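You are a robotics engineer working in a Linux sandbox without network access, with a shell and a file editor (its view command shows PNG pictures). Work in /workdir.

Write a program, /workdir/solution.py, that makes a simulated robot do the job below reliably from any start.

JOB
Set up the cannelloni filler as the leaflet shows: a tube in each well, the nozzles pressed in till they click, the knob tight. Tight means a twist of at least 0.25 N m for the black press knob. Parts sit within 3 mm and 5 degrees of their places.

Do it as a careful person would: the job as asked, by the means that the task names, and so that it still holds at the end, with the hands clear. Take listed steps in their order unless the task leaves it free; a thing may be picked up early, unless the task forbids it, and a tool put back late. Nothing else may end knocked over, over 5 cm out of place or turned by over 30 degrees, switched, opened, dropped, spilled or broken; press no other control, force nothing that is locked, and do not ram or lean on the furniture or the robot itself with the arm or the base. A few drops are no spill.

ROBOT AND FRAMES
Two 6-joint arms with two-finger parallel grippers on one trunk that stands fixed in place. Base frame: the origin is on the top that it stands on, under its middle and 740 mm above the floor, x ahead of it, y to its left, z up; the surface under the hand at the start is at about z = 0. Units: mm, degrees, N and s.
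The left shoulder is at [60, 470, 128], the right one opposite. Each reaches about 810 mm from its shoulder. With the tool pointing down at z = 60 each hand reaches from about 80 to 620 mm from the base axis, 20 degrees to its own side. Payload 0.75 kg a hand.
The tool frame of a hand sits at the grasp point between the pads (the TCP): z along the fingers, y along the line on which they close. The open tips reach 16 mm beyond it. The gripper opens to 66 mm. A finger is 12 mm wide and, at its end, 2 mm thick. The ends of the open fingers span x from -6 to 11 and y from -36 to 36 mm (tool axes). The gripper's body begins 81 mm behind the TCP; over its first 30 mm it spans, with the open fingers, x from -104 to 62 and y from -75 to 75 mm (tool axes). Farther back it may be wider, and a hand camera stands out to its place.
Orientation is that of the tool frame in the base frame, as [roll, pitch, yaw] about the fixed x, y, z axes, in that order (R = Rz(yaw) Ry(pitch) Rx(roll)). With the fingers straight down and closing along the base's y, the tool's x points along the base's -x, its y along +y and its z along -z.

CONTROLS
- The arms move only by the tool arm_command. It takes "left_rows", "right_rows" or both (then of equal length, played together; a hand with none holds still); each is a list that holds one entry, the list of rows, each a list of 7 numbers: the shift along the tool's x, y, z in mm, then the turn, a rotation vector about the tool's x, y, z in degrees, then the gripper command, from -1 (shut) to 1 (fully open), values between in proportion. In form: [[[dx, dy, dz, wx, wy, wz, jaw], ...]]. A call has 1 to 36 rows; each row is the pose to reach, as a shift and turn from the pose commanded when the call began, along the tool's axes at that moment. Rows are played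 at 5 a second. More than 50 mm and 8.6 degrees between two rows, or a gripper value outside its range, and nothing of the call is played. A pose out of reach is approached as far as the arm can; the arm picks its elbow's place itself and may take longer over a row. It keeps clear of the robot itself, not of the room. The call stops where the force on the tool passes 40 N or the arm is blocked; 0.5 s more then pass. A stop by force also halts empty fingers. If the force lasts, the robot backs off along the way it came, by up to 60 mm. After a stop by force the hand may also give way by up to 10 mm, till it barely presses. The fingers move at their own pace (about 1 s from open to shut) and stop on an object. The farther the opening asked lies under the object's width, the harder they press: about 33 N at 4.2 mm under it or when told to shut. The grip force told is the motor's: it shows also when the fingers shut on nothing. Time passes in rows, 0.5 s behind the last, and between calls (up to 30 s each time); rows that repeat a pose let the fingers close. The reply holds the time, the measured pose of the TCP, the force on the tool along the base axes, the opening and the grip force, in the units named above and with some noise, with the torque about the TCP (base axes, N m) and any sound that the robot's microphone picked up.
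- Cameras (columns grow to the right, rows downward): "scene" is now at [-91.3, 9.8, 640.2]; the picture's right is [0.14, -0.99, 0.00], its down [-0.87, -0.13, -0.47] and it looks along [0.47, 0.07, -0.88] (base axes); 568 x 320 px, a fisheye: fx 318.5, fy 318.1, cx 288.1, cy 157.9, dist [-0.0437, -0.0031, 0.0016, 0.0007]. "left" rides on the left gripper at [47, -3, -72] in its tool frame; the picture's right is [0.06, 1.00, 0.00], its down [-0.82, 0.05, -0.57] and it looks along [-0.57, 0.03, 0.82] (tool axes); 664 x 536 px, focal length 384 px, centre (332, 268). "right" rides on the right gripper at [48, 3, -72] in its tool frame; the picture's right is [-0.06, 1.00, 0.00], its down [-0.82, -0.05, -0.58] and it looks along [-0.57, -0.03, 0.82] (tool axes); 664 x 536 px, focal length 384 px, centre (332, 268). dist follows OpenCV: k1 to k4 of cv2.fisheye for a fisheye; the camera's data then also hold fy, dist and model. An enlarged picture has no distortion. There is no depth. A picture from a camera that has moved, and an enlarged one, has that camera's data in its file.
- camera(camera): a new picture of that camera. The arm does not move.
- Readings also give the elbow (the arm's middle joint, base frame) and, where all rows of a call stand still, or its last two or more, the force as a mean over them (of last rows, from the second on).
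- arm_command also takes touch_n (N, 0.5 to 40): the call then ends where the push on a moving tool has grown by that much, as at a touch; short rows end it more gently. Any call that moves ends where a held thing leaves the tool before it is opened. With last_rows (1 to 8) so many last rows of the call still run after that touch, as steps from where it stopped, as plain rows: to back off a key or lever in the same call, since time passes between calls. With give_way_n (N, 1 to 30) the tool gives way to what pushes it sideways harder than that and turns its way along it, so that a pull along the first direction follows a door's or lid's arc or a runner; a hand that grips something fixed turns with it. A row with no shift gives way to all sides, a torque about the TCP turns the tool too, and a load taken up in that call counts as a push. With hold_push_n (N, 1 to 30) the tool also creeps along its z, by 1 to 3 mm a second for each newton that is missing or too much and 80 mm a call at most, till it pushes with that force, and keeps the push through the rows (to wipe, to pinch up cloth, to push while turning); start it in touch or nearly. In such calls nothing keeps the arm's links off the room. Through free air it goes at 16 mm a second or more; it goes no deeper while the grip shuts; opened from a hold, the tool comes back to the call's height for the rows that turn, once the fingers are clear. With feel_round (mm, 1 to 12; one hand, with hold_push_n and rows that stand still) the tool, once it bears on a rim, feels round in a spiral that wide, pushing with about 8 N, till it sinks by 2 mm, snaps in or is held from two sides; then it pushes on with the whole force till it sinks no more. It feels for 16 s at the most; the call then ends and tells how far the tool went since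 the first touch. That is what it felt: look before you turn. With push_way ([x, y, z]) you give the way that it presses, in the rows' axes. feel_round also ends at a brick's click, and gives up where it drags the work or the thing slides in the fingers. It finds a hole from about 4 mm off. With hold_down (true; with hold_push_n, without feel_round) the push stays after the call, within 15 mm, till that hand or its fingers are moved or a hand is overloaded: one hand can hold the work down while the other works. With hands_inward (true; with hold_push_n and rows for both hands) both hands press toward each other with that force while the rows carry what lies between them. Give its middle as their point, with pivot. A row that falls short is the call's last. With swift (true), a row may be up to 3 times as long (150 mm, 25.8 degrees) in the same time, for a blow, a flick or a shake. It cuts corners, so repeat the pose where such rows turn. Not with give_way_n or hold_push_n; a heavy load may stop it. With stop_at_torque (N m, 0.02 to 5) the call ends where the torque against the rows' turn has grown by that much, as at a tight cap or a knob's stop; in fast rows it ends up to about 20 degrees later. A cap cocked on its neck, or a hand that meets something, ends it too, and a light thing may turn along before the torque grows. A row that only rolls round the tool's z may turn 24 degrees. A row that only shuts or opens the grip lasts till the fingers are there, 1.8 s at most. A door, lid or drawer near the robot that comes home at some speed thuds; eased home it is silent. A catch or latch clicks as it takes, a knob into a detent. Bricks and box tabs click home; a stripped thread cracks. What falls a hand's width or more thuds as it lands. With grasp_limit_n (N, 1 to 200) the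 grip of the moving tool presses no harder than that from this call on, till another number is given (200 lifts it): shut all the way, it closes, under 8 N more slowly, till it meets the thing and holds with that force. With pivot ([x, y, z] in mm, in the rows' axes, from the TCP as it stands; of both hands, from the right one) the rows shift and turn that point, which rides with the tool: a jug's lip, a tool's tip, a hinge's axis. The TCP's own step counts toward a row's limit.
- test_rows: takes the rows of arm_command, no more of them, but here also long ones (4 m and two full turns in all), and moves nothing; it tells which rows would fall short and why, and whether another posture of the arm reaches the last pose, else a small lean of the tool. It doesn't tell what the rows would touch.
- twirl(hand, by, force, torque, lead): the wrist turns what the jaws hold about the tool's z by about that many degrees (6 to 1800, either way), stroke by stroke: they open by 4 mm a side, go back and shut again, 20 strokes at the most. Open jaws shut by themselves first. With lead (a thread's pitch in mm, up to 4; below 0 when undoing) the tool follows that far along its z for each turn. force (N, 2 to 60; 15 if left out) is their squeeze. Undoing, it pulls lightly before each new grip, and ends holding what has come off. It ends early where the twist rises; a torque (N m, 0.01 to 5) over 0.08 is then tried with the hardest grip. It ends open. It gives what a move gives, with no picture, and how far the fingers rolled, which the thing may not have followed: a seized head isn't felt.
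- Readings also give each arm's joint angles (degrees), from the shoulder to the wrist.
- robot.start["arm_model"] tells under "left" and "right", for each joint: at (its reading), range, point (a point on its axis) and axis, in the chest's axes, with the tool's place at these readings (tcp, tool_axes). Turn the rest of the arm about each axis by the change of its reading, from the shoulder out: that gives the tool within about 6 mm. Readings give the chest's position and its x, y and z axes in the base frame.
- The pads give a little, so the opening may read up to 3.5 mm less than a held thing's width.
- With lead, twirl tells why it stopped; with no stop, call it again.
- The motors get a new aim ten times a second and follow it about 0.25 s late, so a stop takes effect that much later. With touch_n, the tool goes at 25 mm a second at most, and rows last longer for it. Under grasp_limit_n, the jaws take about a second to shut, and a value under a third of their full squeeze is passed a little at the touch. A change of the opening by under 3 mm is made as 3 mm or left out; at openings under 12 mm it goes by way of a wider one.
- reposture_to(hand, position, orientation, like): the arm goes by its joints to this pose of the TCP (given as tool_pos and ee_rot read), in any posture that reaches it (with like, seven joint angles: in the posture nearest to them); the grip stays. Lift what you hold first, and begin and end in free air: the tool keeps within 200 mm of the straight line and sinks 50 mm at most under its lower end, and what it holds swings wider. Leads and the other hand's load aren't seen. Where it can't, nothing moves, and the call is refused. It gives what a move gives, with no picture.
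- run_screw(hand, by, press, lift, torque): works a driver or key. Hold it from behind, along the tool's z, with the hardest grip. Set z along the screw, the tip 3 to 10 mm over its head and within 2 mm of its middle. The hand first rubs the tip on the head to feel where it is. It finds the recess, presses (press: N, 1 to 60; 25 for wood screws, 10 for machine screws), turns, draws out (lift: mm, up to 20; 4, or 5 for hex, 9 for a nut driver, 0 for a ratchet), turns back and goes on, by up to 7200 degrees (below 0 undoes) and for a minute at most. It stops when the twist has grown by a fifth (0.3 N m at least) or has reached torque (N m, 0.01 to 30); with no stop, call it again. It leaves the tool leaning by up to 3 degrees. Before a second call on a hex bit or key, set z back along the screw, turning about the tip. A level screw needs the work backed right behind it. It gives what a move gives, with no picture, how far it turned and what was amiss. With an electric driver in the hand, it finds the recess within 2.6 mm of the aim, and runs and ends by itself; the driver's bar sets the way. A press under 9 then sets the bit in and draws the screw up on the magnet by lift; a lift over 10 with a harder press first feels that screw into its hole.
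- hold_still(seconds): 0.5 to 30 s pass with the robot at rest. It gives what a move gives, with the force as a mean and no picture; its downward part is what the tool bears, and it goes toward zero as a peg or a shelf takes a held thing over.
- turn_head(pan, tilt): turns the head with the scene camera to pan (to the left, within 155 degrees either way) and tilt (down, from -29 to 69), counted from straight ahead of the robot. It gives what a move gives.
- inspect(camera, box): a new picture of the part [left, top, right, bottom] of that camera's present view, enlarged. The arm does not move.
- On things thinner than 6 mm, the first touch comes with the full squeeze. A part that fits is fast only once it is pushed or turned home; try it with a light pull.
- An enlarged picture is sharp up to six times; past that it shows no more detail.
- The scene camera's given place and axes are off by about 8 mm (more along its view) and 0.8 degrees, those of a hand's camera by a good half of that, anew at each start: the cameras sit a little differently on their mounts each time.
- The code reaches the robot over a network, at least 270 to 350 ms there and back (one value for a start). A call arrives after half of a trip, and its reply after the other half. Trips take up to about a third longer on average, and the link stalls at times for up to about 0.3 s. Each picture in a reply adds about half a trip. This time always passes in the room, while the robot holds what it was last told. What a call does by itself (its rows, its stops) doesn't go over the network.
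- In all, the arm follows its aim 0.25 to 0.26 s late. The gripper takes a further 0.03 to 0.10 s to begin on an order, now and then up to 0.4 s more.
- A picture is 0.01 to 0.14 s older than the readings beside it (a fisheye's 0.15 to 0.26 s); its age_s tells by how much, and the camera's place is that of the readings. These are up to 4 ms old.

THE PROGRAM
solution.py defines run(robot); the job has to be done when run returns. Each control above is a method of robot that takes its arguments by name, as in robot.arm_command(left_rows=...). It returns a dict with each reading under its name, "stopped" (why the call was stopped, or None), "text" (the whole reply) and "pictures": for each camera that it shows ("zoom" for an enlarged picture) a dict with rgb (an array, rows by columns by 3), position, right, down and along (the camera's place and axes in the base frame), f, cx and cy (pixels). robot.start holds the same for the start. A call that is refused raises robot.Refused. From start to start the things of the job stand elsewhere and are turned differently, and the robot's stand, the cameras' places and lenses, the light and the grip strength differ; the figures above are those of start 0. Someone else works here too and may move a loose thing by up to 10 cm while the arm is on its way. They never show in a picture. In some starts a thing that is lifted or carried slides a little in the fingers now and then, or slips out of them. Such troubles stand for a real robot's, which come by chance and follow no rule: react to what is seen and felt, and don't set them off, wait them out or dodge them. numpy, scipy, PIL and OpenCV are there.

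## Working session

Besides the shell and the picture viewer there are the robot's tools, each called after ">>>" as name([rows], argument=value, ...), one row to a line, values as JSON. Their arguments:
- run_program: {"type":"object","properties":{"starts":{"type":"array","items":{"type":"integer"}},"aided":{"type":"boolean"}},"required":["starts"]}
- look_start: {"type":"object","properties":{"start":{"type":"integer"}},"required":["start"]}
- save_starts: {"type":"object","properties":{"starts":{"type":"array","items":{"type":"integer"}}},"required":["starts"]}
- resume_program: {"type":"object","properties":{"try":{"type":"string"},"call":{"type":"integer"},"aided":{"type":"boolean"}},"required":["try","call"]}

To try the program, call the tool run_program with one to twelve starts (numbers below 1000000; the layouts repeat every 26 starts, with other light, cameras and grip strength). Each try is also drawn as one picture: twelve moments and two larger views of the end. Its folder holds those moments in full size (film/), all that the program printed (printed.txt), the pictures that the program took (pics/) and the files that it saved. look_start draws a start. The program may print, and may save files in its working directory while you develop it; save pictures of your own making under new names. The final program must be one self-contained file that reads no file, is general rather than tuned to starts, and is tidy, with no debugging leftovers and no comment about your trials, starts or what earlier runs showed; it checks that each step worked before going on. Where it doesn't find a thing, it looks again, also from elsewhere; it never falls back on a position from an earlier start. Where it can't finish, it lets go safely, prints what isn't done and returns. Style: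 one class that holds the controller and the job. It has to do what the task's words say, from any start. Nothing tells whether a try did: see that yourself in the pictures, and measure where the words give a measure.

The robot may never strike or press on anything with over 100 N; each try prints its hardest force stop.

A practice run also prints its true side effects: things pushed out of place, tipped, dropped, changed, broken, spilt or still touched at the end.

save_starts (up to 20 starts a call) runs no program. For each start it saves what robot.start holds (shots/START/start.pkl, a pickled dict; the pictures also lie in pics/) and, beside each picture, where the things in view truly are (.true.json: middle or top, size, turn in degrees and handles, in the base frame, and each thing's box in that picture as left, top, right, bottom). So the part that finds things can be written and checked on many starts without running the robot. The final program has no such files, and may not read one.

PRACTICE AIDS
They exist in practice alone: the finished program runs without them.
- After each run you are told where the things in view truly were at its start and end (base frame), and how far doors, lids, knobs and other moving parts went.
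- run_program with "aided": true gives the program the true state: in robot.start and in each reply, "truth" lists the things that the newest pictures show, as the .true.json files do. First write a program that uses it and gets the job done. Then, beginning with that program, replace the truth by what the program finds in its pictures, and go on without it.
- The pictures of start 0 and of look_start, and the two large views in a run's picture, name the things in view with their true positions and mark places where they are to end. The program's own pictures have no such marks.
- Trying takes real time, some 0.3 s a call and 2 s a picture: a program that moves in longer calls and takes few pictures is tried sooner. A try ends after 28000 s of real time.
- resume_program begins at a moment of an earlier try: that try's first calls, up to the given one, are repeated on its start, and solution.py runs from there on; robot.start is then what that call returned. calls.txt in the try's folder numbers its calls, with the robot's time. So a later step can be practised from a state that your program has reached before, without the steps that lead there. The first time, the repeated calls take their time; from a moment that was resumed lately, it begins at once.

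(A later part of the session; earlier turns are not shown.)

```bash
cd /workdir; cat src/1_geometry.py
```

```text
"""Sets up the cannelloni filler as its leaflet shows.

The head camera finds the parts. Pictures of the filler's base calibrate both arms and their
cameras. Each part is then looked at from close by, picked up, measured in the grip, put in its
place and checked there. Lengths are in mm, angles in degrees, and poses are 4 x 4 matrices.
"""
from collections import Counter
from types import SimpleNamespace as Record

import cv2
import numpy as np
from scipy.spatial import ConvexHull
from scipy.spatial.transform import Rotation

X, Y, Z = 0, 1, 2
norm = np.linalg.norm


# ---- Poses. All of these also take stacks of their arguments.

def shift(x=0.0, y=0.0, z=0.0):
    offset = np.stack(np.broadcast_arrays(x, y, z), -1)
    pose = np.tile(np.eye(4), offset.shape[:-1] + (1, 1))
    pose[..., :3, 3] = offset
    return pose


def turn(axis, angle):
    angle = np.radians(np.asarray(angle, float))
    pose = np.tile(np.eye(4), angle.shape + (1, 1))
    i, j = (axis + 1) % 3, (axis + 2) % 3
    pose[..., i, i] = pose[..., j, j] = np.cos(angle)
    pose[..., j, i], pose[..., i, j] = np.sin(angle), -np.sin(angle)
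    return pose


def inverse(pose):
    return np.linalg.inv(pose)


def twist(vector):
    """The pose given by a shift and a rotation vector."""
    vector = np.array(vector, float)
    pose = shift(vector[..., 0], vector[..., 1], vector[..., 2])
    pose[..., :3, :3] = Rotation.from_rotvec(vector[..., 3:], degrees=True).as_matrix()
    return pose


def untwist(pose):
    rotation = Rotation.from_matrix(pose[..., :3, :3]).as_rotvec(degrees=True)
    return np.concatenate([pose[..., :3, 3], rotation], -1)


def apply(pose, points):
    moved = np.atleast_2d(points) @ pose[..., :3, :3].swapaxes(-1, -2) + pose[..., None, :3, 3]
    return moved if np.ndim(points) > 1 else moved[..., 0, :]


def tilt_of(pose):
    return np.degrees(np.arccos(np.clip(pose[..., 2, 2], -1, 1)))


# ---- The arms.

SIDE = {'left': -1.0, 'right': 1.0}
UPPER_ARM, FOREARM, HAND = np.array([59.6, 0.0, 300.0]), 300.0, 199.65
STRAIGHT = np.degrees(np.arctan2(UPPER_ARM[X], UPPER_ARM[Z]))  # the elbow's angle when the arm is stretched
JOINT_RANGE = np.array([[-100, 100], [-60, 68], [20, 165], [-110, 110], [15, 122], [-171, 171]], float)
CAMERA_MOUNT = {'left': twist([47.2, -2.3, -70.5, -28.15, -26.45, 83.65]),
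                'right': twist([47.1, 3.7, -71.8, -26.9, -28.55, 90.2])}
PAD = np.array([2.5, 0.0, 12.0])  # where the fingers touch what they hold, in the tool frame
AXLE = PAD * [0, 0, 1]  # the same place, on the axis of the wrist's last joint
ELBOW = np.array([15.0, 0.0, 295.0])  # the middle of the elbow's back, in the upper arm's frame
LINK_RADIUS = 36.0
FULL_OPENING = 66.0


def shoulder(hand):
    return np.array([60.0, -470.0 * SIDE[hand], 128.0])


def links(hand, q):
    """Poses of the upper arm, the forearm, the wrist and the tool at the joint angles q."""
    side = SIDE[hand]
    upper = shift(*shoulder(hand)) @ turn(Z, side * q[..., 0]) @ turn(Y, q[..., 1])
    fore = upper @ shift(*UPPER_ARM) @ turn(Y, q[..., 2])
    wrist = fore @ shift(z=FOREARM) @ turn(Z, side * q[..., 3]) @ turn(Y, q[..., 4])
    return upper, fore, wrist, wrist @ turn(Z, side * q[..., 5]) @ shift(z=HAND)


def forward(hand, q):
    return links(hand, q)[3]


def backward(hand, tool, least=0.0):
    """Joint angles for a pose of the tool. Out of reach, the arm points at it with the elbow at its least angle."""
    side, length = SIDE[hand], norm(UPPER_ARM)
    w = tool[..., :3, 3] - HAND * tool[..., :3, 2] - shoulder(hand)
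    yaw = np.degrees(np.arctan2(w[..., 1], w[..., 0]))
    bend = np.arccos(np.clip(((w * w).sum(-1) - length ** 2 - FOREARM ** 2) / (2 * length * FOREARM), -1, 1))
    bend = np.maximum(bend, np.radians(least - STRAIGHT))
    pitch = np.arctan2(np.hypot(w[..., 0], w[..., 1]), w[..., 2]) \
        - np.arctan2(FOREARM * np.sin(bend), length + FOREARM * np.cos(bend))
    q2, q3 = np.degrees(pitch) - STRAIGHT, np.degrees(bend) + STRAIGHT
    m = (turn(Z, yaw) @ turn(Y, q2 + q3)).swapaxes(-1, -2) @ tool
    q4 = np.degrees(np.arctan2(m[..., 1, 2], m[..., 0, 2]))
    q6 = np.degrees(np.arctan2(m[..., 2, 1], -m[..., 2, 0]))
    return np.stack([side * yaw, q2, q3, side * q4, tilt_of(m), side * q6], -1)


def joint_margin(q):
    return np.minimum(q - JOINT_RANGE[:, 0], JOINT_RANGE[:, 1] - q).min(-1)


def gravity_load(hand, q):
    """The torque (N m) that the arm's own weight puts on each joint."""
    def energy(q):
        upper, fore, wrist, _ = links(hand, q)
        return 9.81e-3 * (0.8 * apply(upper, 0.6 * UPPER_ARM) + 0.7 * apply(fore, [0, 0, 150])
                          + 0.8 * apply(wrist, [0, 0, 90]))[..., Z]
    q = q[..., None, :]
    return (energy(q - 0.5 * np.eye(6)) - energy(q + 0.5 * np.eye(6))) / np.radians(1)


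# ---- Shapes. Each has edges for the cameras, and solids that hide things and can be hit.

def circle(r, z, x=0.0, y=0.0, lobe=0.0):
    count = int(np.clip(2 * r, 24, 96)) if not lobe else 64
    a = (np.arange(count) + 0.5) * 2 * np.pi / count
    radius, slope = r + lobe * np.cos(8 * a), -8 * lobe * np.sin(8 * a)
    out, round_ = np.c_[np.cos(a), np.sin(a), 0 * a], np.c_[-np.sin(a), np.cos(a), 0 * a]
    return np.c_[[x, y, z] + radius[:, None] * out, round_ + (slope / radius)[:, None] * out]


def line(a, b, count):
    a, b = np.array(a, float), np.array(b, float)
    t = (np.arange(count)[:, None] + 0.5) / count
    return np.c_[a + t * (b - a), np.tile((b - a) / norm(b - a), (count, 1))]


def loop(corners, count):
    return np.vstack([line(a, b, count) for a, b in zip(corners, np.roll(corners, -1, 0))])


def six(r):
    return [(r * np.cos(k * np.pi / 3), r * np.sin(k * np.pi / 3)) for k in range(6)]


def box(x0, x1, y0, y1, z0, z1):
    return np.array([(x, y, z) for z in (z0, z1) for x, y in ((x0, y0), (x1, y0), (x1, y1), (x0, y1))], float)


def make_shape(edges=(), cones=(), solids=(), hulls=(), **traits):
    """cones: (x, y, z0, r0, z1, r1); solids: rings (x, y, r_in, r_out, z0, z1); hulls: their corners."""
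    skin = [np.array(corners, float) for corners in hulls]
    for x, y, _, r, z0, z1 in solids:
        heights = np.linspace(z0, z1, 2 + int((z1 - z0) / 20))
        skin += [circle(r, z, x, y)[::3, :3] for z in heights]
    skin = np.vstack(skin)
    middle = (skin.min(0) + skin.max(0)) / 2
    traits = {'middle': np.array([0, 0, middle[Z]]), 'colour': None, 'clear': False, 'reversible': False, **traits}
    return Record(edges=np.vstack([np.zeros((0, 6)), *edges]), cones=cones, skin=skin, centre=middle,
                  radius=norm(skin - middle, axis=1).max(), solids=np.array(solids, float).reshape(-1, 6),
                  hulls=[np.unique(ConvexHull(c).equations.round(6), axis=0) for c in hulls], **traits)


def pipe(r_in, r_out, height, **traits):
    return make_shape([circle(r, z) for r in (r_in, r_out) for z in (0, height)],
                      [(0, 0, 0, r_out, height, r_out)], [(0, 0, r_in, r_out, 0, height)], reversible=True, lean=90, **traits)


def distance(shape, points):
    """How far the points, given in the shape's frame, lie outside it."""
    x, y, r_in, r_out, z0, z1 = shape.solids.T[:, :, None]
    r = np.hypot(points[:, X] - x, points[:, Y] - y)
    across = np.maximum(r - r_out, np.where(r_in > 0, r_in - r, -r_out))
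    along = np.maximum(z0 - points[:, Z], points[:, Z] - z1)
    gaps = np.where((across > 0) & (along > 0), np.hypot(across, along), np.maximum(across, along))
    return np.vstack([gaps] + [(points @ h[:, :3].T + h[:, 3]).max(1) for h in shape.hulls]).min(0)


def hides(shape, points, eye, grow):
    """Which of the points the shape, grown a little, hides from the eye (all in its frame)."""
    ray = eye - points
    ray[abs(ray) < 1e-6] = 1e-6
    x, y, r_in, r_out, z0, z1 = shape.solids.T[:, :, None]
    a, b = (z0 - grow - points[:, Z]) / ray[:, Z], (z1 + grow - points[:, Z]) / ray[:, Z]
    t0, t1 = np.maximum(np.minimum(a, b), 0), np.minimum(np.maximum(a, b), 1)
    dx, dy = points[:, X] - x, points[:, Y] - y
    nearest = np.clip(-(dx * ray[:, X] + dy * ray[:, Y]) / (ray[:, X] ** 2 + ray[:, Y] ** 2), t0, t1)
    r0, r1, r_min = (np.hypot(dx + t * ray[:, X], dy + t * ray[:, Y]) for t in (t0, t1, nearest))
    hidden = ((t1 > t0) & (r_min < r_out + grow) & (np.maximum(r0, r1) > r_in - grow)).any(0)
    for planes in shape.hulls:
        speed = ray @ planes[:, :3].T
        t = (grow - planes[:, 3] - points @ planes[:, :3].T) / np.where(abs(speed) < 1e-9, 1e-9, speed)
        hidden |= np.where(speed < 0, t, 0).max(1).clip(0) < np.where(speed >= 0, t, 1).min(1).clip(None, 1)
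    return hidden


FINGER_TIP = np.array([(x, y, 17) for x in (-3, 7.5) for y in (0, 2.5)]
                      + [(x, y, -20) for x in (-16, 15) for y in (3.6, 18)])
FINGER_ROOT = np.vstack([FINGER_TIP[4:], [(x, y, z) for x, z in ((-33, -45), (27, -40), (-33, -70), (25, -70))
                                          for y in (5, 26)]])


def fingers(opening):
    edges, hulls = [], []
    for side in (-1, 1):
        def put(points):
            return (np.array(points) + [0, opening / 2, 0]) * [1, side, 1]
        edges += [line(*put([(7.15, 1.63, 17.93), (14.89, 17.82, -20)]), 24),
                  line(*put([(1.84, -0.1, 16.9), (-1.81, -0.13, 16.88)]), 6),
                  line(*put([(-2.79, -0.02, 15.77), (-15.79, 3.62, -20)]), 24)]
        hulls += [put(FINGER_TIP), put(FINGER_ROOT)]
    return make_shape(edges, hulls=hulls)


WELL_CIRCLE, WELL_TOP, ROD_TOP = 50.0, 30.0, 199.0
ROD_STEP = 149.0  # where the rod widens from its thread to its hexagon


def nozzle_disc(filled=(), rim=True, **traits):
    """The disc with nozzles in the holes of these numbers. Behind the barrel its rim doesn't show."""
    edges = [circle(16, 30), loop([(x, y, 30) for x, y in six(8.3)], 4)] + rim * [circle(78, 0), circle(78, 15), circle(72, 15)]
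    solids = [(0, 0, 7.2, 78, 0, 8), (0, 0, 72, 78, 0, 15), (0, 0, 7.2, 16, 0, 30)]
    for number, (x, y) in enumerate(six(WELL_CIRCLE)):
        edges += [circle(12, 22, x, y), circle(8.3, 23, x, y)] if number in filled else [circle(8.35, 8, x, y)]
        solids += [(x, y, 8.3, 12, 8, 22.5)] * (number in filled)
    return make_shape(edges, rim * [(0, 0, 0, 78, 15, 78)], solids, **traits)


BLOCK = box(-46, 46, -67.5, 67.5, 0, 35)
SHEET = apply(turn(Y, 30.4), box(0, 4, -211.5, 211.5, 0, 302))

# colour: as the cameras see it. count: how many there are. spin: the turn about its axis after
# which it looks the same (0: any). rests: the ways it can lie on the table, as the axis' tilt and the
# middle's height. lean: the greatest tilt at which it is looked for on other things. marks: points that
# show its colour. reversible: it is the same with either end up.
SHAPES = {
    'base': make_shape(
        [circle(r, WELL_TOP, x, y) for x, y in six(WELL_CIRCLE) for r in (16.4, 19.6)]
        + [circle(87.9, 14.1), circle(89.75, 11.5), circle(89.75, 1.9)],
        [(x, y, 19, 19.6, WELL_TOP, 19.6) for x, y in six(WELL_CIRCLE)],
        [(x, y, 16.4, 19.6, 14, WELL_TOP) for x, y in six(WELL_CIRCLE)]
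        + [(0, 0, 0, 89.75, 1.9, 11.5), (0, 0, 0, 87.9, 1.9, 14.1), (0, 0, 0, 8, 14, ROD_STEP), (0, 0, 0, 5, ROD_STEP, ROD_TOP)],
        colour='blue', count=1, spin=60, rests=[(0, 20)], middle=np.array([0, 0, 20.0]),
        marks=np.array([(x, y, 26) for x, y in six(33) + six(67)])),
    'leaflet': make_shape(
        [line(SHEET[0], SHEET[3], 60), line(SHEET[0], SHEET[4], 60), line(SHEET[3], SHEET[7], 60)],
        hulls=[np.vstack([SHEET, SHEET * [1, 1, 0]])], colour='pale', count=1, spin=360, rests=[(0, 0)],
        middle=np.zeros(3), marks=apply(turn(Y, 30.4), [(0, y, 20) for y in range(-195, 200, 30)])),
    'block': make_shape(
        [loop(BLOCK[4:], 16), loop(BLOCK[:4], 10)] + [circle(8.7, 35, x, y)[::2] for x in (-25, 25) for y in (-45.5, 0, 45.5)],
        hulls=[BLOCK], colour='pale', count=1, spin=180, rests=[(0, 17.5)],
        marks=np.array([(x, y, 35) for x in (-40, 0, 40) for y in (-60, -23, 23, 60)])),
    'disc': nozzle_disc(colour='pale', count=1, spin=60, rests=[(0, 15)], lean=45,
                        marks=np.array([(x, y, 8) for x, y in six(30) + six(68)])),
    'piston': make_shape(
        [circle(66, 0), circle(66, 8), circle(15, 40), circle(5.6, 40)], [(0, 0, 0, 66, 8, 66), (0, 0, 10, 15, 40, 15)],
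        [(0, 0, 5.6, 66, 0, 8), (0, 0, 5.6, 15, 0, 40)], colour='blue', count=1, spin=0, rests=[(0, 20)], lean=45,
        marks=np.array([(x, y, 8) for x, y in six(25) + six(58)])),
    'barrel': make_shape(
        [circle(r, z) for r, z in ((66.8, 55), (71, 55), (71, 0))], [], [(0, 0, 66.8, 71, 0, 55)],
        colour='pale', count=1, spin=0, rests=[(0, 27.5), (90, 71)], lean=60, clear=True, reversible=True,
        marks=circle(69, 54)[::6, :3]),
    'tube': pipe(11.55, 14, 90, colour='pale', count=6, spin=0, rests=[(0, 45), (90, 14)],
                 marks=np.array([(x, y, z) for x, y in six(7)[::2] for z in (8, 30, 50, 70)])),
    'sleeve': pipe(8.7, 14, 96, colour='black', count=1, spin=0, rests=[(0, 48), (90, 14)],
                   marks=np.array([(x, y, z) for x, y in six(7)[::2] for z in (8, 35, 60, 88)])),
    'nozzle': make_shape(
        [circle(5.5, 0), circle(4.05, 0), circle(6, 28), circle(12, 28), circle(12, 42), circle(8.3, 43)],
        [(0, 0, 0, 5.5, 18, 8.2), (0, 0, 18, 8.2, 28, 8.2), (0, 0, 28, 12, 42, 12)],
        [(0, 0, 4.5, 5.5, 0, 9), (0, 0, 5.2, 6.8, 9, 18), (0, 0, 6, 8.2, 18, 28), (0, 0, 8.3, 12, 28, 42.5)],
        colour='red', count=6, spin=0, rests=[(77, 10.3), (180, 21.5), (0, 21.5)], lean=180,
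        middle=np.array([0, 0, 21.5]),
        marks=np.array([(x, y, z) for r, z in ((2, 4), (4, 14), (5, 24), (9, 36)) for x, y in six(r)[::2]])),
    'knob': make_shape(
        [circle(19.7, 19, lobe=-1.1), circle(19.7, 5.3, lobe=-1.1), circle(4.7, 19), circle(9.6, 0), circle(4.7, 0)], [],
        [(0, 0, 4.7, 19.5, 5.3, 19), (0, 0, 4.7, 9.6, 0, 5.3)],
        colour='black', count=1, spin=45, rests=[(0, 9.5), (180, 9.5), (90, 19.2)], lean=180,
        marks=np.array([(x, y, z) for x, y in six(13) for z in (8, 16)])),
}
ARM_BASE = make_shape(solids=[(0, 0, 0, 75, 0, 160), (0, 0, 0, 108, 0, 22)], hulls=[box(-220, 0, -60, 60, 0, 70)])
SHOULDER_ZONE = make_shape(solids=[(0, 0, 0, 102, 75, 215)])  # the robot keeps its hands out of it
ARM_LINKS = [make_shape(hulls=[box(*size)]) for size in
             ((-35, 75, -38, 38, -30, 335), (-35, 35, -35, 35, -30, 335), (-45, 45, -45, 45, 0, 70), (-130, 65, -80, 80, -135, 18))]
HEAD_POLE = make_shape(solids=[(0, 0, 0, 52, 0, 70)],
                       hulls=[np.vstack([box(-25, 25, -22, 22, 0, 1), box(-150, -85, -22, 22, 540, 541)])])


def stuffed(*size):
    """Balls (x, y, z, radius) that fill a box, with its corners."""
    corners = box(*size)
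    r = np.ptp(corners, axis=0).min() / 2
    axes = [np.linspace(a + r, b - r, 1 + int(np.ceil((b - a - 2 * r) / (1.3 * r)))) for a, b in zip(size[::2], size[1::2])]
    centres = np.stack(np.meshgrid(*axes), -1).reshape(-1, 3)
    return np.vstack([np.c_[centres, np.full(len(centres), r)], np.c_[corners, np.zeros(8)]])


def hand_balls(opening):
    """The gripper with its camera and wrist as balls in the tool frame."""
    ends = [np.vstack([end, (end[:2] + end[2:]) / 2]) for end in (FINGER_TIP[:4], FINGER_TIP[4:])]
    tip = np.vstack([ends[0] + t * (ends[1] - ends[0]) for t in (0, 0.15, 0.3, 0.5, 0.75, 1)] + [FINGER_ROOT[4:]])
    finger = np.vstack([np.c_[tip, np.zeros(len(tip))], [(x, 15, z, 11) for x in (-20, -3, 14) for z in (-40, -58)]])
    finger = finger + [0, opening / 2, 0, 0]
    return np.vstack([finger, finger * [1, -1, 1, 1], stuffed(-35, 27, -78, 78, -105, -72), stuffed(37, 62, -11, 11, -90, -66),
                      stuffed(-104, -35, -25, 25, -125, -81), stuffed(-130, -35, -25, 25, -145, -100),
                      [(-12, 0, z, 42) for z in (-125, -160, -200)], [(0, 0, z, 37) for z in (-140, -160, -180)]])


def through(waypoints, count):
    """Samples of the straight pieces between waypoints, count to a piece."""
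    pieces = [np.linspace(a, b, count + 1)[1:] for a, b in zip(waypoints, waypoints[1:])]
    return np.vstack([waypoints[0], *pieces])
```

```bash
cd /workdir; ls runs/066_start235; cat runs/066_start235/printed.txt; wc -l runs/066_start235/calls.txt; cat dev/probe.py; cat dev/build.sh; cat dev/tail.py | head -150
```

```text
calls.txt
film
film.png
pics
printed.txt
solution.py
Setback: the left arm was stopped: stopped in row 4 (left hand): the force on the tool passed its limit at 40 N (the readings are from after the stop); the commanded pose is now the measured one.
Setback: the left arm was stopped: stopped in row 1 (left hand): the force on the tool passed its limit at 43 N (the readings are from after the stop); the commanded pose is now the measured one.
Setback: the left arm was stopped: stopped in row 1 (left hand): the force on the tool passed its limit at 45 N (the readings are from after the stop); the commanded pose is now the measured one.
Setback: the nozzle does not go in.
Setback: the left arm was stopped: stopped in row 4 (left hand): the force on the tool passed its limit at 41 N (the readings are from after the stop); the commanded pose is now the measured one.
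Setback: the left arm was stopped: stopped in row 4 (left hand): the force on the tool passed its limit at 40 N (the readings are from after the stop); the commanded pose is now the measured one.
Setback: the left arm was stopped: stopped in row 4 (left hand): the force on the tool passed its limit at 40 N (the readings are from after the stop); the commanded pose is now the measured one.
Setback: the nozzle does not go in.
Setback: the nozzle does not go in.
Setback: the nozzle does not go in.
Setback: the left arm was stopped: stopped in row 2 (left hand): the force on the tool passed its limit at 40 N (the readings are from after the stop); the commanded pose is now the measured one.
Setback: the nozzle does not go in.
Setback: the left arm was stopped: stopped in row 3 (left hand): the force on the tool passed its limit at 41 N (the readings are from after the stop); the commanded pose is now the measured one.
Not done: 3 nozzle, 1 barrel, 1 piston, 1 knob, tightening.
1015 runs/066_start235/calls.txt
def run(robot):
    print({k: v for k, v in robot.start.items() if k in ('stopped', 'heard') or k.startswith(('left_tool', 'left_ee', 'left_ft', 'left_wrist', 'left_grip', 'left_joint '))})
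    r = robot.camera(camera='left')
    for t in r.get('truth') or []:
        if 'disc' in t['name'] or 'foot' in t['name']: print({k: v for k, v in t.items() if k not in ('box', 'size')})
#!/bin/bash
# build.sh final | dev [run_dir call] ; EXTRA = python appended in dev builds
cd /workdir; cat src/[1-9]_*.py > solution.py
if [ "$1" = dev ]; then cat dev/tail.py >> solution.py
  if [ -n "$2" ]; then echo "RESUME = ('$2', $3)" >> solution.py; else echo "RESUME = None" >> solution.py; fi
  echo "$EXTRA" >> solution.py
fi
python -c "import ast;ast.parse(open('/workdir/solution.py').read())" && wc -l solution.py


# ======== DEV ONLY
import os, pickle, time, traceback, re
np.set_printoptions(precision=1, suppress=True, linewidth=200)
DEV = Record(calls=0, n=0, log=None, truth={}, ctx='')
def say(*a):
    DEV.log.write('%3d %s\n' % (DEV.calls, ' '.join(str(x) for x in a))); DEV.log.flush()
DEV.drop_in = None; DROP = {}; DEV.drops = Counter()
DEV.last = ''; _print = print
def print(*a):
    DEV.last = ' '.join(str(x) for x in a); _print('[%d]' % DEV.calls, DEV.last[:150])
    if DEV.last.startswith('Setback'): say('SETBACK', DEV.last)
class Proxy:
    def __init__(s, robot): s.r = robot; s.start = robot.start; s.Refused = robot.Refused; os.makedirs('tape', exist_ok=True); pickle.dump(robot.start, open('tape/0000.pkl', 'wb'))
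    def __getattr__(s, name):
        def call(**kw):
            if name == 'arm_command' and DEV.drop_in is not None:
                key = next(k for k in kw if k.endswith('_rows')); rows = kw[key][0]; n = DEV.drop_in
                if len(rows) > n:
                    DEV.drop_in = None; say('DROP', DEV.drop_kind, 'row', n)
                    jaw = min(1, 2 * (PARTS[DEV.drop_kind].width + 14) / 66 - 1)
                    n = min(n, 33); rows = (rows + [rows[-1]] * 3)[:n + 3]
                    call(**{key: [rows[:n] + [row[:6] + [jaw] for row in rows[n:]]]})
                    r = dict(call(**{key: [[[0, 0, 0, 0, 0, 0, jaw]] * 3]})); r['stopped'] = 'let go for a test'
                    return r
                DEV.drop_in -= len(rows)
            r = getattr(s.r, name)(**kw); DEV.calls += 1
            pickle.dump((DEV.calls, name, kw, r), open('tape/%04d.pkl' % DEV.calls, 'wb'))
            extra = [l for l in r['text'].split('\n') if not re.match(r'(time|left_|right_|chest|head pan|taken$|.*stops so far|.* joints allow|.* times; it has)', l)]
            if extra or r['stopped']: say('  TEXT', name, r['stopped'], ' | '.join(extra)[:600])
            if 'leant' in r['text']: print('LEANT', [l for l in extra if 'leant' in l][0])
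            if r.get('truth'): DEV.truth = r['truth']
            return r
        return call
def name_of(shape): return next((k for k in SHAPES if SHAPES[k] is shape), 'fingers' if shape.hulls else 'disc')
def overlay(view, shape, fit, guess, tag):
    im = (255 * (view.rgb / 255.) ** .75).astype(np.uint8)
    for pose, c, r in ((guess, (255, 255, 0), 0), (fit.pose, (255, 0, 255), 1)):
        for u in project(view, apply(pose, outline(view, shape, pose)[:, :3]))[0]: cv2.circle(im, tuple(int(x) for x in u.round()), r, c, -1)
    DEV.n += 1; label = '%03d_%d_%s_%s' % (DEV.calls, DEV.n, tag, name_of(shape))
    cv2.putText(im, '%s %.2f %d' % (label, fit.share, fit.count), (4, im.shape[0] - 8), 0, .6, (255, 255, 0), 2)
    cv2.imwrite('ov/%s.jpg' % label, im[..., ::-1])
    say('  fit', tag, name_of(shape), 'share %.2f n %d' % (fit.share, fit.count), fit.change)
def _wrap_fit(f):
    def g(view, shape, guess, *a, **k):
        fit = f(view, shape, guess, *a, **k); who = traceback.extract_stack()[-2].name
        if who not in ('on_table', '<genexpr>', 'sightings', 'locate', 'table_fits', '<listcomp>', 'seated', 'perched') and not (who == 'refit' and view.rgb.shape[0] == 568): overlay(view, shape, fit, guess, who)
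        return fit
    return g
locate, refine = _wrap_fit(locate), _wrap_fit(refine)
class Dev(Filler):
    def send(self, arm, orders, **o):
        before = arm.order
        try: super().send(arm, orders, **o)
        finally:
            h = arm.hand; who = [f.name for f in traceback.extract_stack()[-6:-1] if f.name not in ('follow', 'send', '_')][-2:]
            say('/'.join(who), h[0], len(orders), 'pad', apply(self.tool(arm), PAD), 'err', apply(self.tool(arm), PAD) - apply(self.tool(arm, arm.goal), PAD), 'dq', np.array2string(self.joints(arm) - arm.goal, precision=2),
                'F', np.array(self.reply[h + '_ft_force']), 'w', self.width(arm), self.reply[h + '_finger_force'])
            pickle.dump(dict(call=DEV.calls, hand=h, who=who, before=before, order=arm.order, read=self.reading(arm), way=arm.way, held=arm.held and arm.held.kind,
                             wrench=self.reply[h + '_ft_force'] + self.reply[h + '_wrist_torque']), DEV.servo); DEV.servo.flush()
    def lift(self, arm):
        k = arm.held.kind
        if traceback.extract_stack()[-2].name == 'pick' and DEV.drops[k] < DROP.get(k, (0, 0))[1] and DEV.dice.random() < DROP[k][0]:
            DEV.drop_kind = k; DEV.drop_in = int(DEV.dice.integers(3, 22) if DEV.dice.random() < 0.6 else DEV.dice.integers(22, 48)); DEV.drops[k] += 1
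        super().lift(arm)
    def measure_anchor(self, view, anchor):
        k = next((a.held.kind for a in self.arms if a.held), None)
        if k in HOVER and not DEV.drops['hover', k] and DEV.dice.random() < HOVER[k]: DEV.drops['hover', k] = 1; DEV.drop_kind = k; DEV.drop_in = 0
        return super().measure_anchor(view, anchor)
    def let_go(self, arm):
        DEV.drop_in = None; super().let_go(arm)
    def holds(self, arm, thing):
        return super().holds(arm, thing) and self.reply[arm.hand + '_finger_force'] > 0.5 if DROP else super().holds(arm, thing)
    def discover(self, views, kinds, *a, **k):
        n = len(self.things); t = time.process_time(); super().discover(views, kinds, *a, **k)
        for th in self.things[n:] if self.ready else []: say('FOUND', th.kind, apply(th.pose, th.shape.middle), 'tilt %.0f' % tilt_of(th.pose), traceback.extract_stack()[-2].name, '%.0fs' % (time.process_time() - t))
    def search(self, views=None):
        super().search(views)
        if self.ready: say('TRUTH', *['%s%s t%s' % (t['name'].split()[-1][:3], np.array(t['centre']).astype(int), t.get('tilt')) for t in DEV.truth or [] if t['name'].split()[-1] in self.lost])
    def restate_order(self, arm):
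        super().restate_order(arm); say('restate', arm.hand, self.reply[arm.hand + '_joint angles'])
    def calibrate(self):
        super().calibrate()
        if self.evidence: a = self.evidence[-1].arm; say('  calib', self.base.pose[:2, 3], a.offset, a.stand, untwist(inverse(CAMERA_MOUNT[a.hand]) @ a.mount))
    def skew(self, d):
        v = super().skew(d); say('  skew %.1f' % v); return v
    def plan(self, kind):
        t = time.process_time(); p = super().plan(kind)
        say('PLAN', kind, '%.1fs' % (time.process_time() - t), p and (p.arm.hand, p.thing.pose[:3, 3], 'tilt %.0f' % (180 - tilt_of(p.grip)), 'cost %.1f' % p.cost, 'slot' if p.slot is not None else 'RELAY', (p.slot if p.slot is not None else p.spot)[:3, 3]))
        return p
    def early_plan(self, kind):
        t = time.process_time(); p = super().early_plan(kind)
        if p: say('EARLY', p.thing.kind, '%.1fs' % (time.process_time() - t), p.arm.hand, p.thing.pose[:3, 3], 'tilt %.0f' % (180 - tilt_of(p.grip)), 'cost %.1f' % p.cost, p.spot[:3, 3])
        return p
    def survey(self, views=None):
        v = super().survey(views); say('SURVEY', *['%s%s' % (t.kind[:3], apply(t.pose, t.shape.middle).round().astype(int)) for t in self.things if not t.placed]); return v
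    def recover(self):
        say('RECOVER', DEV.last)
        super().recover()
    def roll(self, arm, angle, step, **o):
        super().roll(arm, angle, step, **o); say('   >> roll %.0f' % angle, 'q3 %.1f q6 %.1f' % tuple(self.reading(arm)[[2, 5]]), 'tilt %.1f' % (180 - tilt_of(self.tool(arm))), 'T', self.reply[arm.hand + '_wrist_torque'][2])
    def take(self, kind):
        d = dict(vars(self)); d.pop('robot'); d.pop('reply'); d.pop('prepare', None)
        things = [t.shape for t in self.things]
        for t in self.things: t.shape = None
        pickle.dump(d, open('ck/%d.pkl' % DEV.calls, 'wb'))
        for t, s in zip(self.things, things): t.shape = s
        say('ADVANCE', kind, 'cpu %.0f' % time.process_time(), 'wall %.0f' % (time.time() - DEV.t0))
        super().take(kind)
def run(robot):
    os.makedirs('ov', exist_ok=True); os.makedirs('ck', exist_ok=True); DEV.log = open('log.txt', 'w'); DEV.servo = open('servo.pkl', 'wb'); DEV.t0 = time.time()
    job = Dev(Proxy(robot)); DEV.dice = np.random.default_rng(SEED + int(robot.start['pictures']['scene']['rgb'].sum()) if 'scene' in (robot.start.get('pictures') or {}) else SEED)
    try:
        if RESUME:
            vars(job).update(pickle.load(open('/workdir/runs/%s/ck/%d.pkl' % RESUME, 'rb'))); DEV.calls = RESUME[1]
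            for t in job.things: t.shape = SHAPES[t.kind]
            job.ready = True
        job.work()
    except Exception:
        say(traceback.format_exc()); print('FAILED at call', DEV.calls, traceback.format_exc().split('\n')[-2])
    print('placed', sum(t.placed for t in job.things), 'cpu %.0f wall %.0f' % (time.process_time(), time.time() - DEV.t0))
def _finder(name):
    f = getattr(Filler, name)
    def g(self, view, kind, *a):
        fits = f(self, view, kind, *a); good = [x for x in fits if x.quality > 0.3 and not self.collides(SHAPES[kind], x.pose)]
        if good and kind in self.lost: say('  CAND', name, kind, *['%s t%.0f sh%.2f n%d q%.2f;' % (apply(x.pose, SHAPES[kind].middle).round().astype(int), tilt_of(x.pose), x.share, x.count, x.quality) for x in good])
        return fits
    setattr(Dev, name, g)
for _n in ('on_table', 'seated', 'perched'): _finder(_n)
SKIP = (); SEED = 0; HOVER = {}
_remaining = Filler.remaining
Dev.remaining = lambda self, kind: 0 if kind in SKIP else _remaining(self, kind)
```

```bash
cd /workdir; grep -n "stopped\|passed" runs/066_start235/calls.txt | cut -c1-200 | head -20; sed -n 1,3p runs/066_start235/calls.txt | cut -c1-300; ls runs/066_start235/pics | wc -l; cat dev/sheet.py; cat dev/lg.sh
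```

```text
1 4.5 s arm_command
2 5.6 s reposture_to
3 8.2 s arm_command
380
import sys,glob,cv2,os,numpy as np
run,a,b,cols,w=sys.argv[1],*map(int,sys.argv[2:6]); out=sys.argv[6]
ims=[]
for f in sorted(glob.glob('/workdir/runs/%s/pics/*.png'%run)):
    n=os.path.basename(f)
    if a<=int(n[:3])<=b:
        im=cv2.resize(cv2.imread(f),(w,int(w*.8)),interpolation=cv2.INTER_AREA); cv2.putText(im,n[:-4],(4,im.shape[0]-8),0,.6,(0,255,255),2); ims.append(im)
ims+=[ims[0]*0]*(-len(ims)%cols)
cv2.imwrite('/workdir/v/'+out,np.vstack([np.hstack(ims[i:i+cols]) for i in range(0,len(ims),cols)]))
#!/bin/bash
# lg.sh run from to : compact log
awk -v a=$2 -v b=$3 '$1+0>=a && $1+0<=b' /workdir/runs/$1/log.txt | sed -E 's/ dq \[[^]]*\]//; s/  +/ /g; s/\[ /[/g; s/ \]/]/g; s/array//g' | cut -c1-${4:-170}
```

View /workdir/runs/066_start235/film.png

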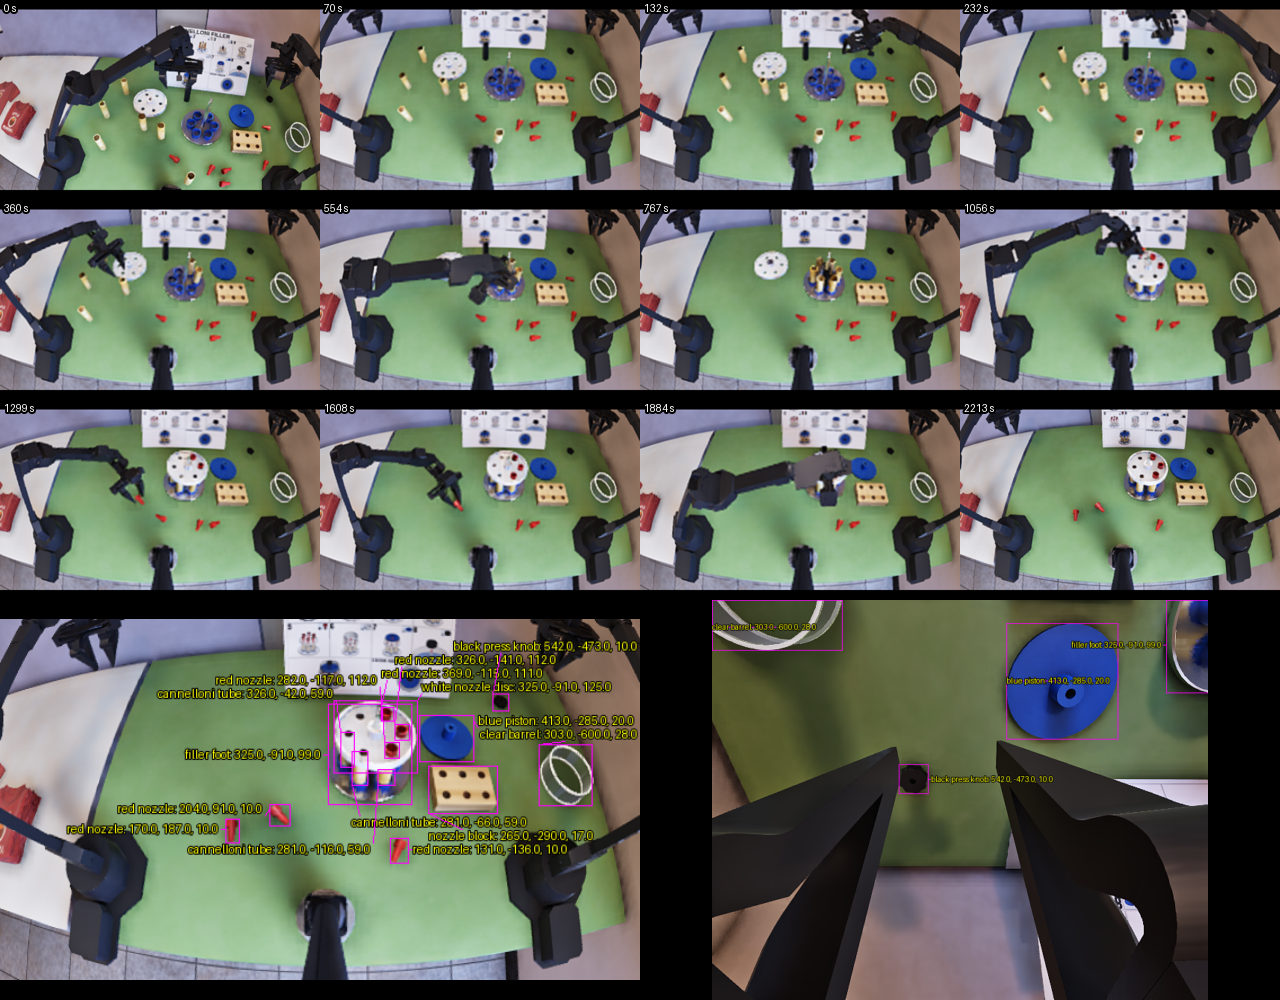

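```bash
cd /workdir; bash dev/build.sh dev; cat dev/extra_pop.py; cat dev/extra_pry.py; python dev/sheet.py 066_start235 150 185 6 332 s235a.jpg
```

```text
2028 solution.py
DEV.k = Counter()
def _press(self, arm, seat, true_seat):
    DEV.k['press'] += 1
    if DEV.k['press'] in (1, 5): true_seat = shift(*(2.5 * np.cross([0, 0, 1], seat[:3, 3] - self.base.pose[:3, 3]) / WELL_CIRCLE)) @ true_seat
    r = Filler.press(self, arm, seat, true_seat); say('PRESS', DEV.k['press'], r); return r
def _nudge(self, arm, point, target, *a, **k):
    if traceback.extract_stack()[-2].name == 'press':
        if DEV.k['press'] == 1: say('INJECT rise'); target = target + [0, 0, 7]
        if DEV.k['press'] == 5: say('INJECT setback'); raise RuntimeError('test setback after the click')
    Filler.nudge(self, arm, point, target, *a, **k)
_let_go = Dev.let_go
def _letgo(self, arm):
    if arm.held.kind == 'nozzle' and arm.held.placed and DEV.k['press'] == 3:
        say('INJECT pull at let go')
        for _ in range(3):
            if arm.held.placed: Filler.nudge(self, arm, PAD, apply(self.tool(arm, arm.goal), PAD) + [0, 0, 4])
    _let_go(self, arm)
def _lower(self, arm, seat):
    if arm.held.kind == 'disc' and not DEV.k['disc']:
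        DEV.k['disc'] = 1; say('INJECT disc turn'); seat = seat @ turn(Z, 22)
        self.glide(arm, shift(z=94) @ seat @ arm.grip, 10.0); self.settle(arm, inverse(arm.grip)[:3, 3], seat[:3, 3] + [0, 0, 94], 0.7, 2.8)
    r = Filler.lower(self, arm, seat); say('LOWER', arm.held.kind, r); return r
Dev.press, Dev.nudge, Dev.let_go, Dev.lower = _press, _nudge, _letgo, _lower
DEV.k = Counter()
def pry(self, arm):
    home = self.tool(arm, arm.goal); pad = shift(*apply(home, PAD)); rest = arm.order
    out = apply(home, PAD) - self.base.pose[:3, 3]; a = np.degrees(np.arctan2(out[1], out[0]))
    for size in (5, 9, 13):
        for axis, sign in ((X, 1), (X, -1), (Y, 1), (Y, -1)):
            if arm.held.placed:
                say('INJECT pry', size, axis, sign)
                self.glide(arm, shift(z=3) @ pad @ turn(Z, a) @ turn(axis, sign * size) @ turn(Z, -a) @ inverse(pad) @ home, 8.0)
    self.glide(arm, shift(z=2) @ home, 8.0)
def _press(self, arm, seat, true_seat):
    DEV.k['press'] += 1
    if DEV.k['press'] in (1, 6): true_seat = shift(*(2.5 * np.cross([0, 0, 1], seat[:3, 3] - self.base.pose[:3, 3]) / WELL_CIRCLE)) @ true_seat
    r = Filler.press(self, arm, seat, true_seat); say('PRESS', DEV.k['press'], r); return r
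def _nudge(self, arm, point, target, *a, **k):
    if traceback.extract_stack()[-2].name == 'press' and DEV.k['press'] in (1, 6): return pry(self, arm)
    Filler.nudge(self, arm, point, target, *a, **k)
_let_go = Dev.let_go
def _letgo(self, arm):
    if arm.held.kind == 'nozzle' and arm.held.placed and DEV.k['press'] in (4, 9): pry(self, arm)
    _let_go(self, arm)
Dev.press, Dev.nudge, Dev.let_go = _press, _nudge, _letgo
_to_do = Filler.to_do
Dev.to_do = lambda self: [s for s in _to_do(self) if s not in ('barrel', 'piston', 'knob', 'tightening')]
```

>>> run_program(starts=[235], aided=true)

```text
start 235: the program ran to its end; ended at 1952 s after 941 calls; force stops 8, the hardest at 48 N; side effects: none; picture: runs/067_start235/film.png
truly, at the start (base frame, mm): cannelloni tube middle [79.0, -54.0, 45.0], turned 173.0 degrees; cannelloni tube middle [312.0, 338.0, 45.0], turned -42.0 degrees; cannelloni tube middle [156.0, 302.0, 45.0], turned -57.0 degrees; cannelloni tube middle [461.0, 287.0, 45.0], turned -176.0 degrees; cannelloni tube middle [255.0, 75.0, 45.0], turned -121.0 degrees; cannelloni tube middle [283.0, 155.0, 45.0], turned -162.0 degrees; black spacer sleeve middle [467.0, -11.0, 48.0], turned 44.0 degrees; white nozzle disc middle [418.0, 157.0, 15.0], turned -90.0 degrees; clear barrel middle [303.0, -600.0, 28.0], turned 115.0 degrees; blue piston middle [413.0, -285.0, 20.0], turned -157.0 degrees; red nozzle middle [164.0, 10.0, 10.0], turned 86.0 degrees; red nozzle middle [162.0, -381.0, 10.0], turned 85.0 degrees; red nozzle middle [80.0, -199.0, 10.0], turned -80.0 degrees; red nozzle middle [356.0, -413.0, 10.0], turned 116.0 degrees; red nozzle middle [131.0, -136.0, 10.0], turned 156.0 degrees; red nozzle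 middle [136.0, -203.0, 10.0], turned -64.0 degrees
truly, at the end (base frame, mm): cannelloni tube middle [325.0, -42.0, 59.0], turned -17.0 degrees; cannelloni tube middle [282.0, -66.0, 59.0], turned 78.0 degrees; cannelloni tube middle [368.0, -67.0, 59.0], turned -171.0 degrees; cannelloni tube middle [283.0, -116.0, 59.0], turned 102.0 degrees; white nozzle disc middle [325.0, -91.0, 125.0], turned -150.0 degrees; clear barrel middle [303.0, -600.0, 28.0], turned 115.0 degrees; blue piston middle [413.0, -285.0, 20.0], turned -157.0 degrees; red nozzle middle [281.0, -116.0, 111.0], turned -141.0 degrees; red nozzle middle [325.0, -141.0, 111.0], turned -101.0 degrees; red nozzle middle [238.0, 123.0, 10.0], turned 180.0 degrees; red nozzle middle [368.0, -116.0, 111.0], turned -34.0 degrees; red nozzle middle [131.0, -136.0, 10.0], turned 156.0 degrees; red nozzle middle [210.0, 31.0, 10.0], turned 151.0 degrees; black press knob middle [542.0, -473.0, 10.0], turned -31.0 degrees; nozzle block middle [265.0, -290.0, 17.0], turned -90.0 degrees; filler foot middle [325.0, -91.0, 99.0], turned -90.0 degrees
[142] Setback: the tube does not go in.
[275] Setback: the left arm was stopped: stopped in row 4 (left hand): the force on the tool passed its limit at 40 N (the readings are from after the stop)
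[297] Setback: the left arm was stopped: stopped in row 1 (left hand): the force on the tool passed its limit at 48 N (the readings are from after the stop)
[319] Setback: the left arm was stopped: stopped in row 1 (left hand): the force on the tool passed its limit at 42 N (the readings are from after the stop)
[420] Setback: the left arm was stopped: stopped in row 4 (left hand): the force on the tool passed its limit at 40 N (the readings are from after the stop)
[467] Setback: the left arm was stopped: stopped in row 4 (left hand): the force on the tool passed its limit at 42 N (the readings are from after the stop)
[508] Setback: the nozzle is not where it was.
[528] Setback: the left arm was stopped: stopped in row 3 (left hand): the force on the tool passed its limit at 40 N (the readings are from after the stop)
[587] Setback: the nozzle does not go in.
[675] Setback: the nozzle does not go in.
[787] Setback: the nozzle does not go in.
[808] Setback: the left arm was stopped: stopped in row 4 (left hand): the force on the tool passed its limit at 40 N (the readings are from after the stop)
[893] Setback: the nozzle does not go in.
[930] Setback: the left arm was stopped: stopped in row 4 (left hand): the force on the tool passed its limit at 40 N (the readings are from after the stop)
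[941] Not done: 3 nozzle, 1 barrel, 1 piston, 1 knob, tightening.
[941] placed 11 cpu 127 wall 1833
```

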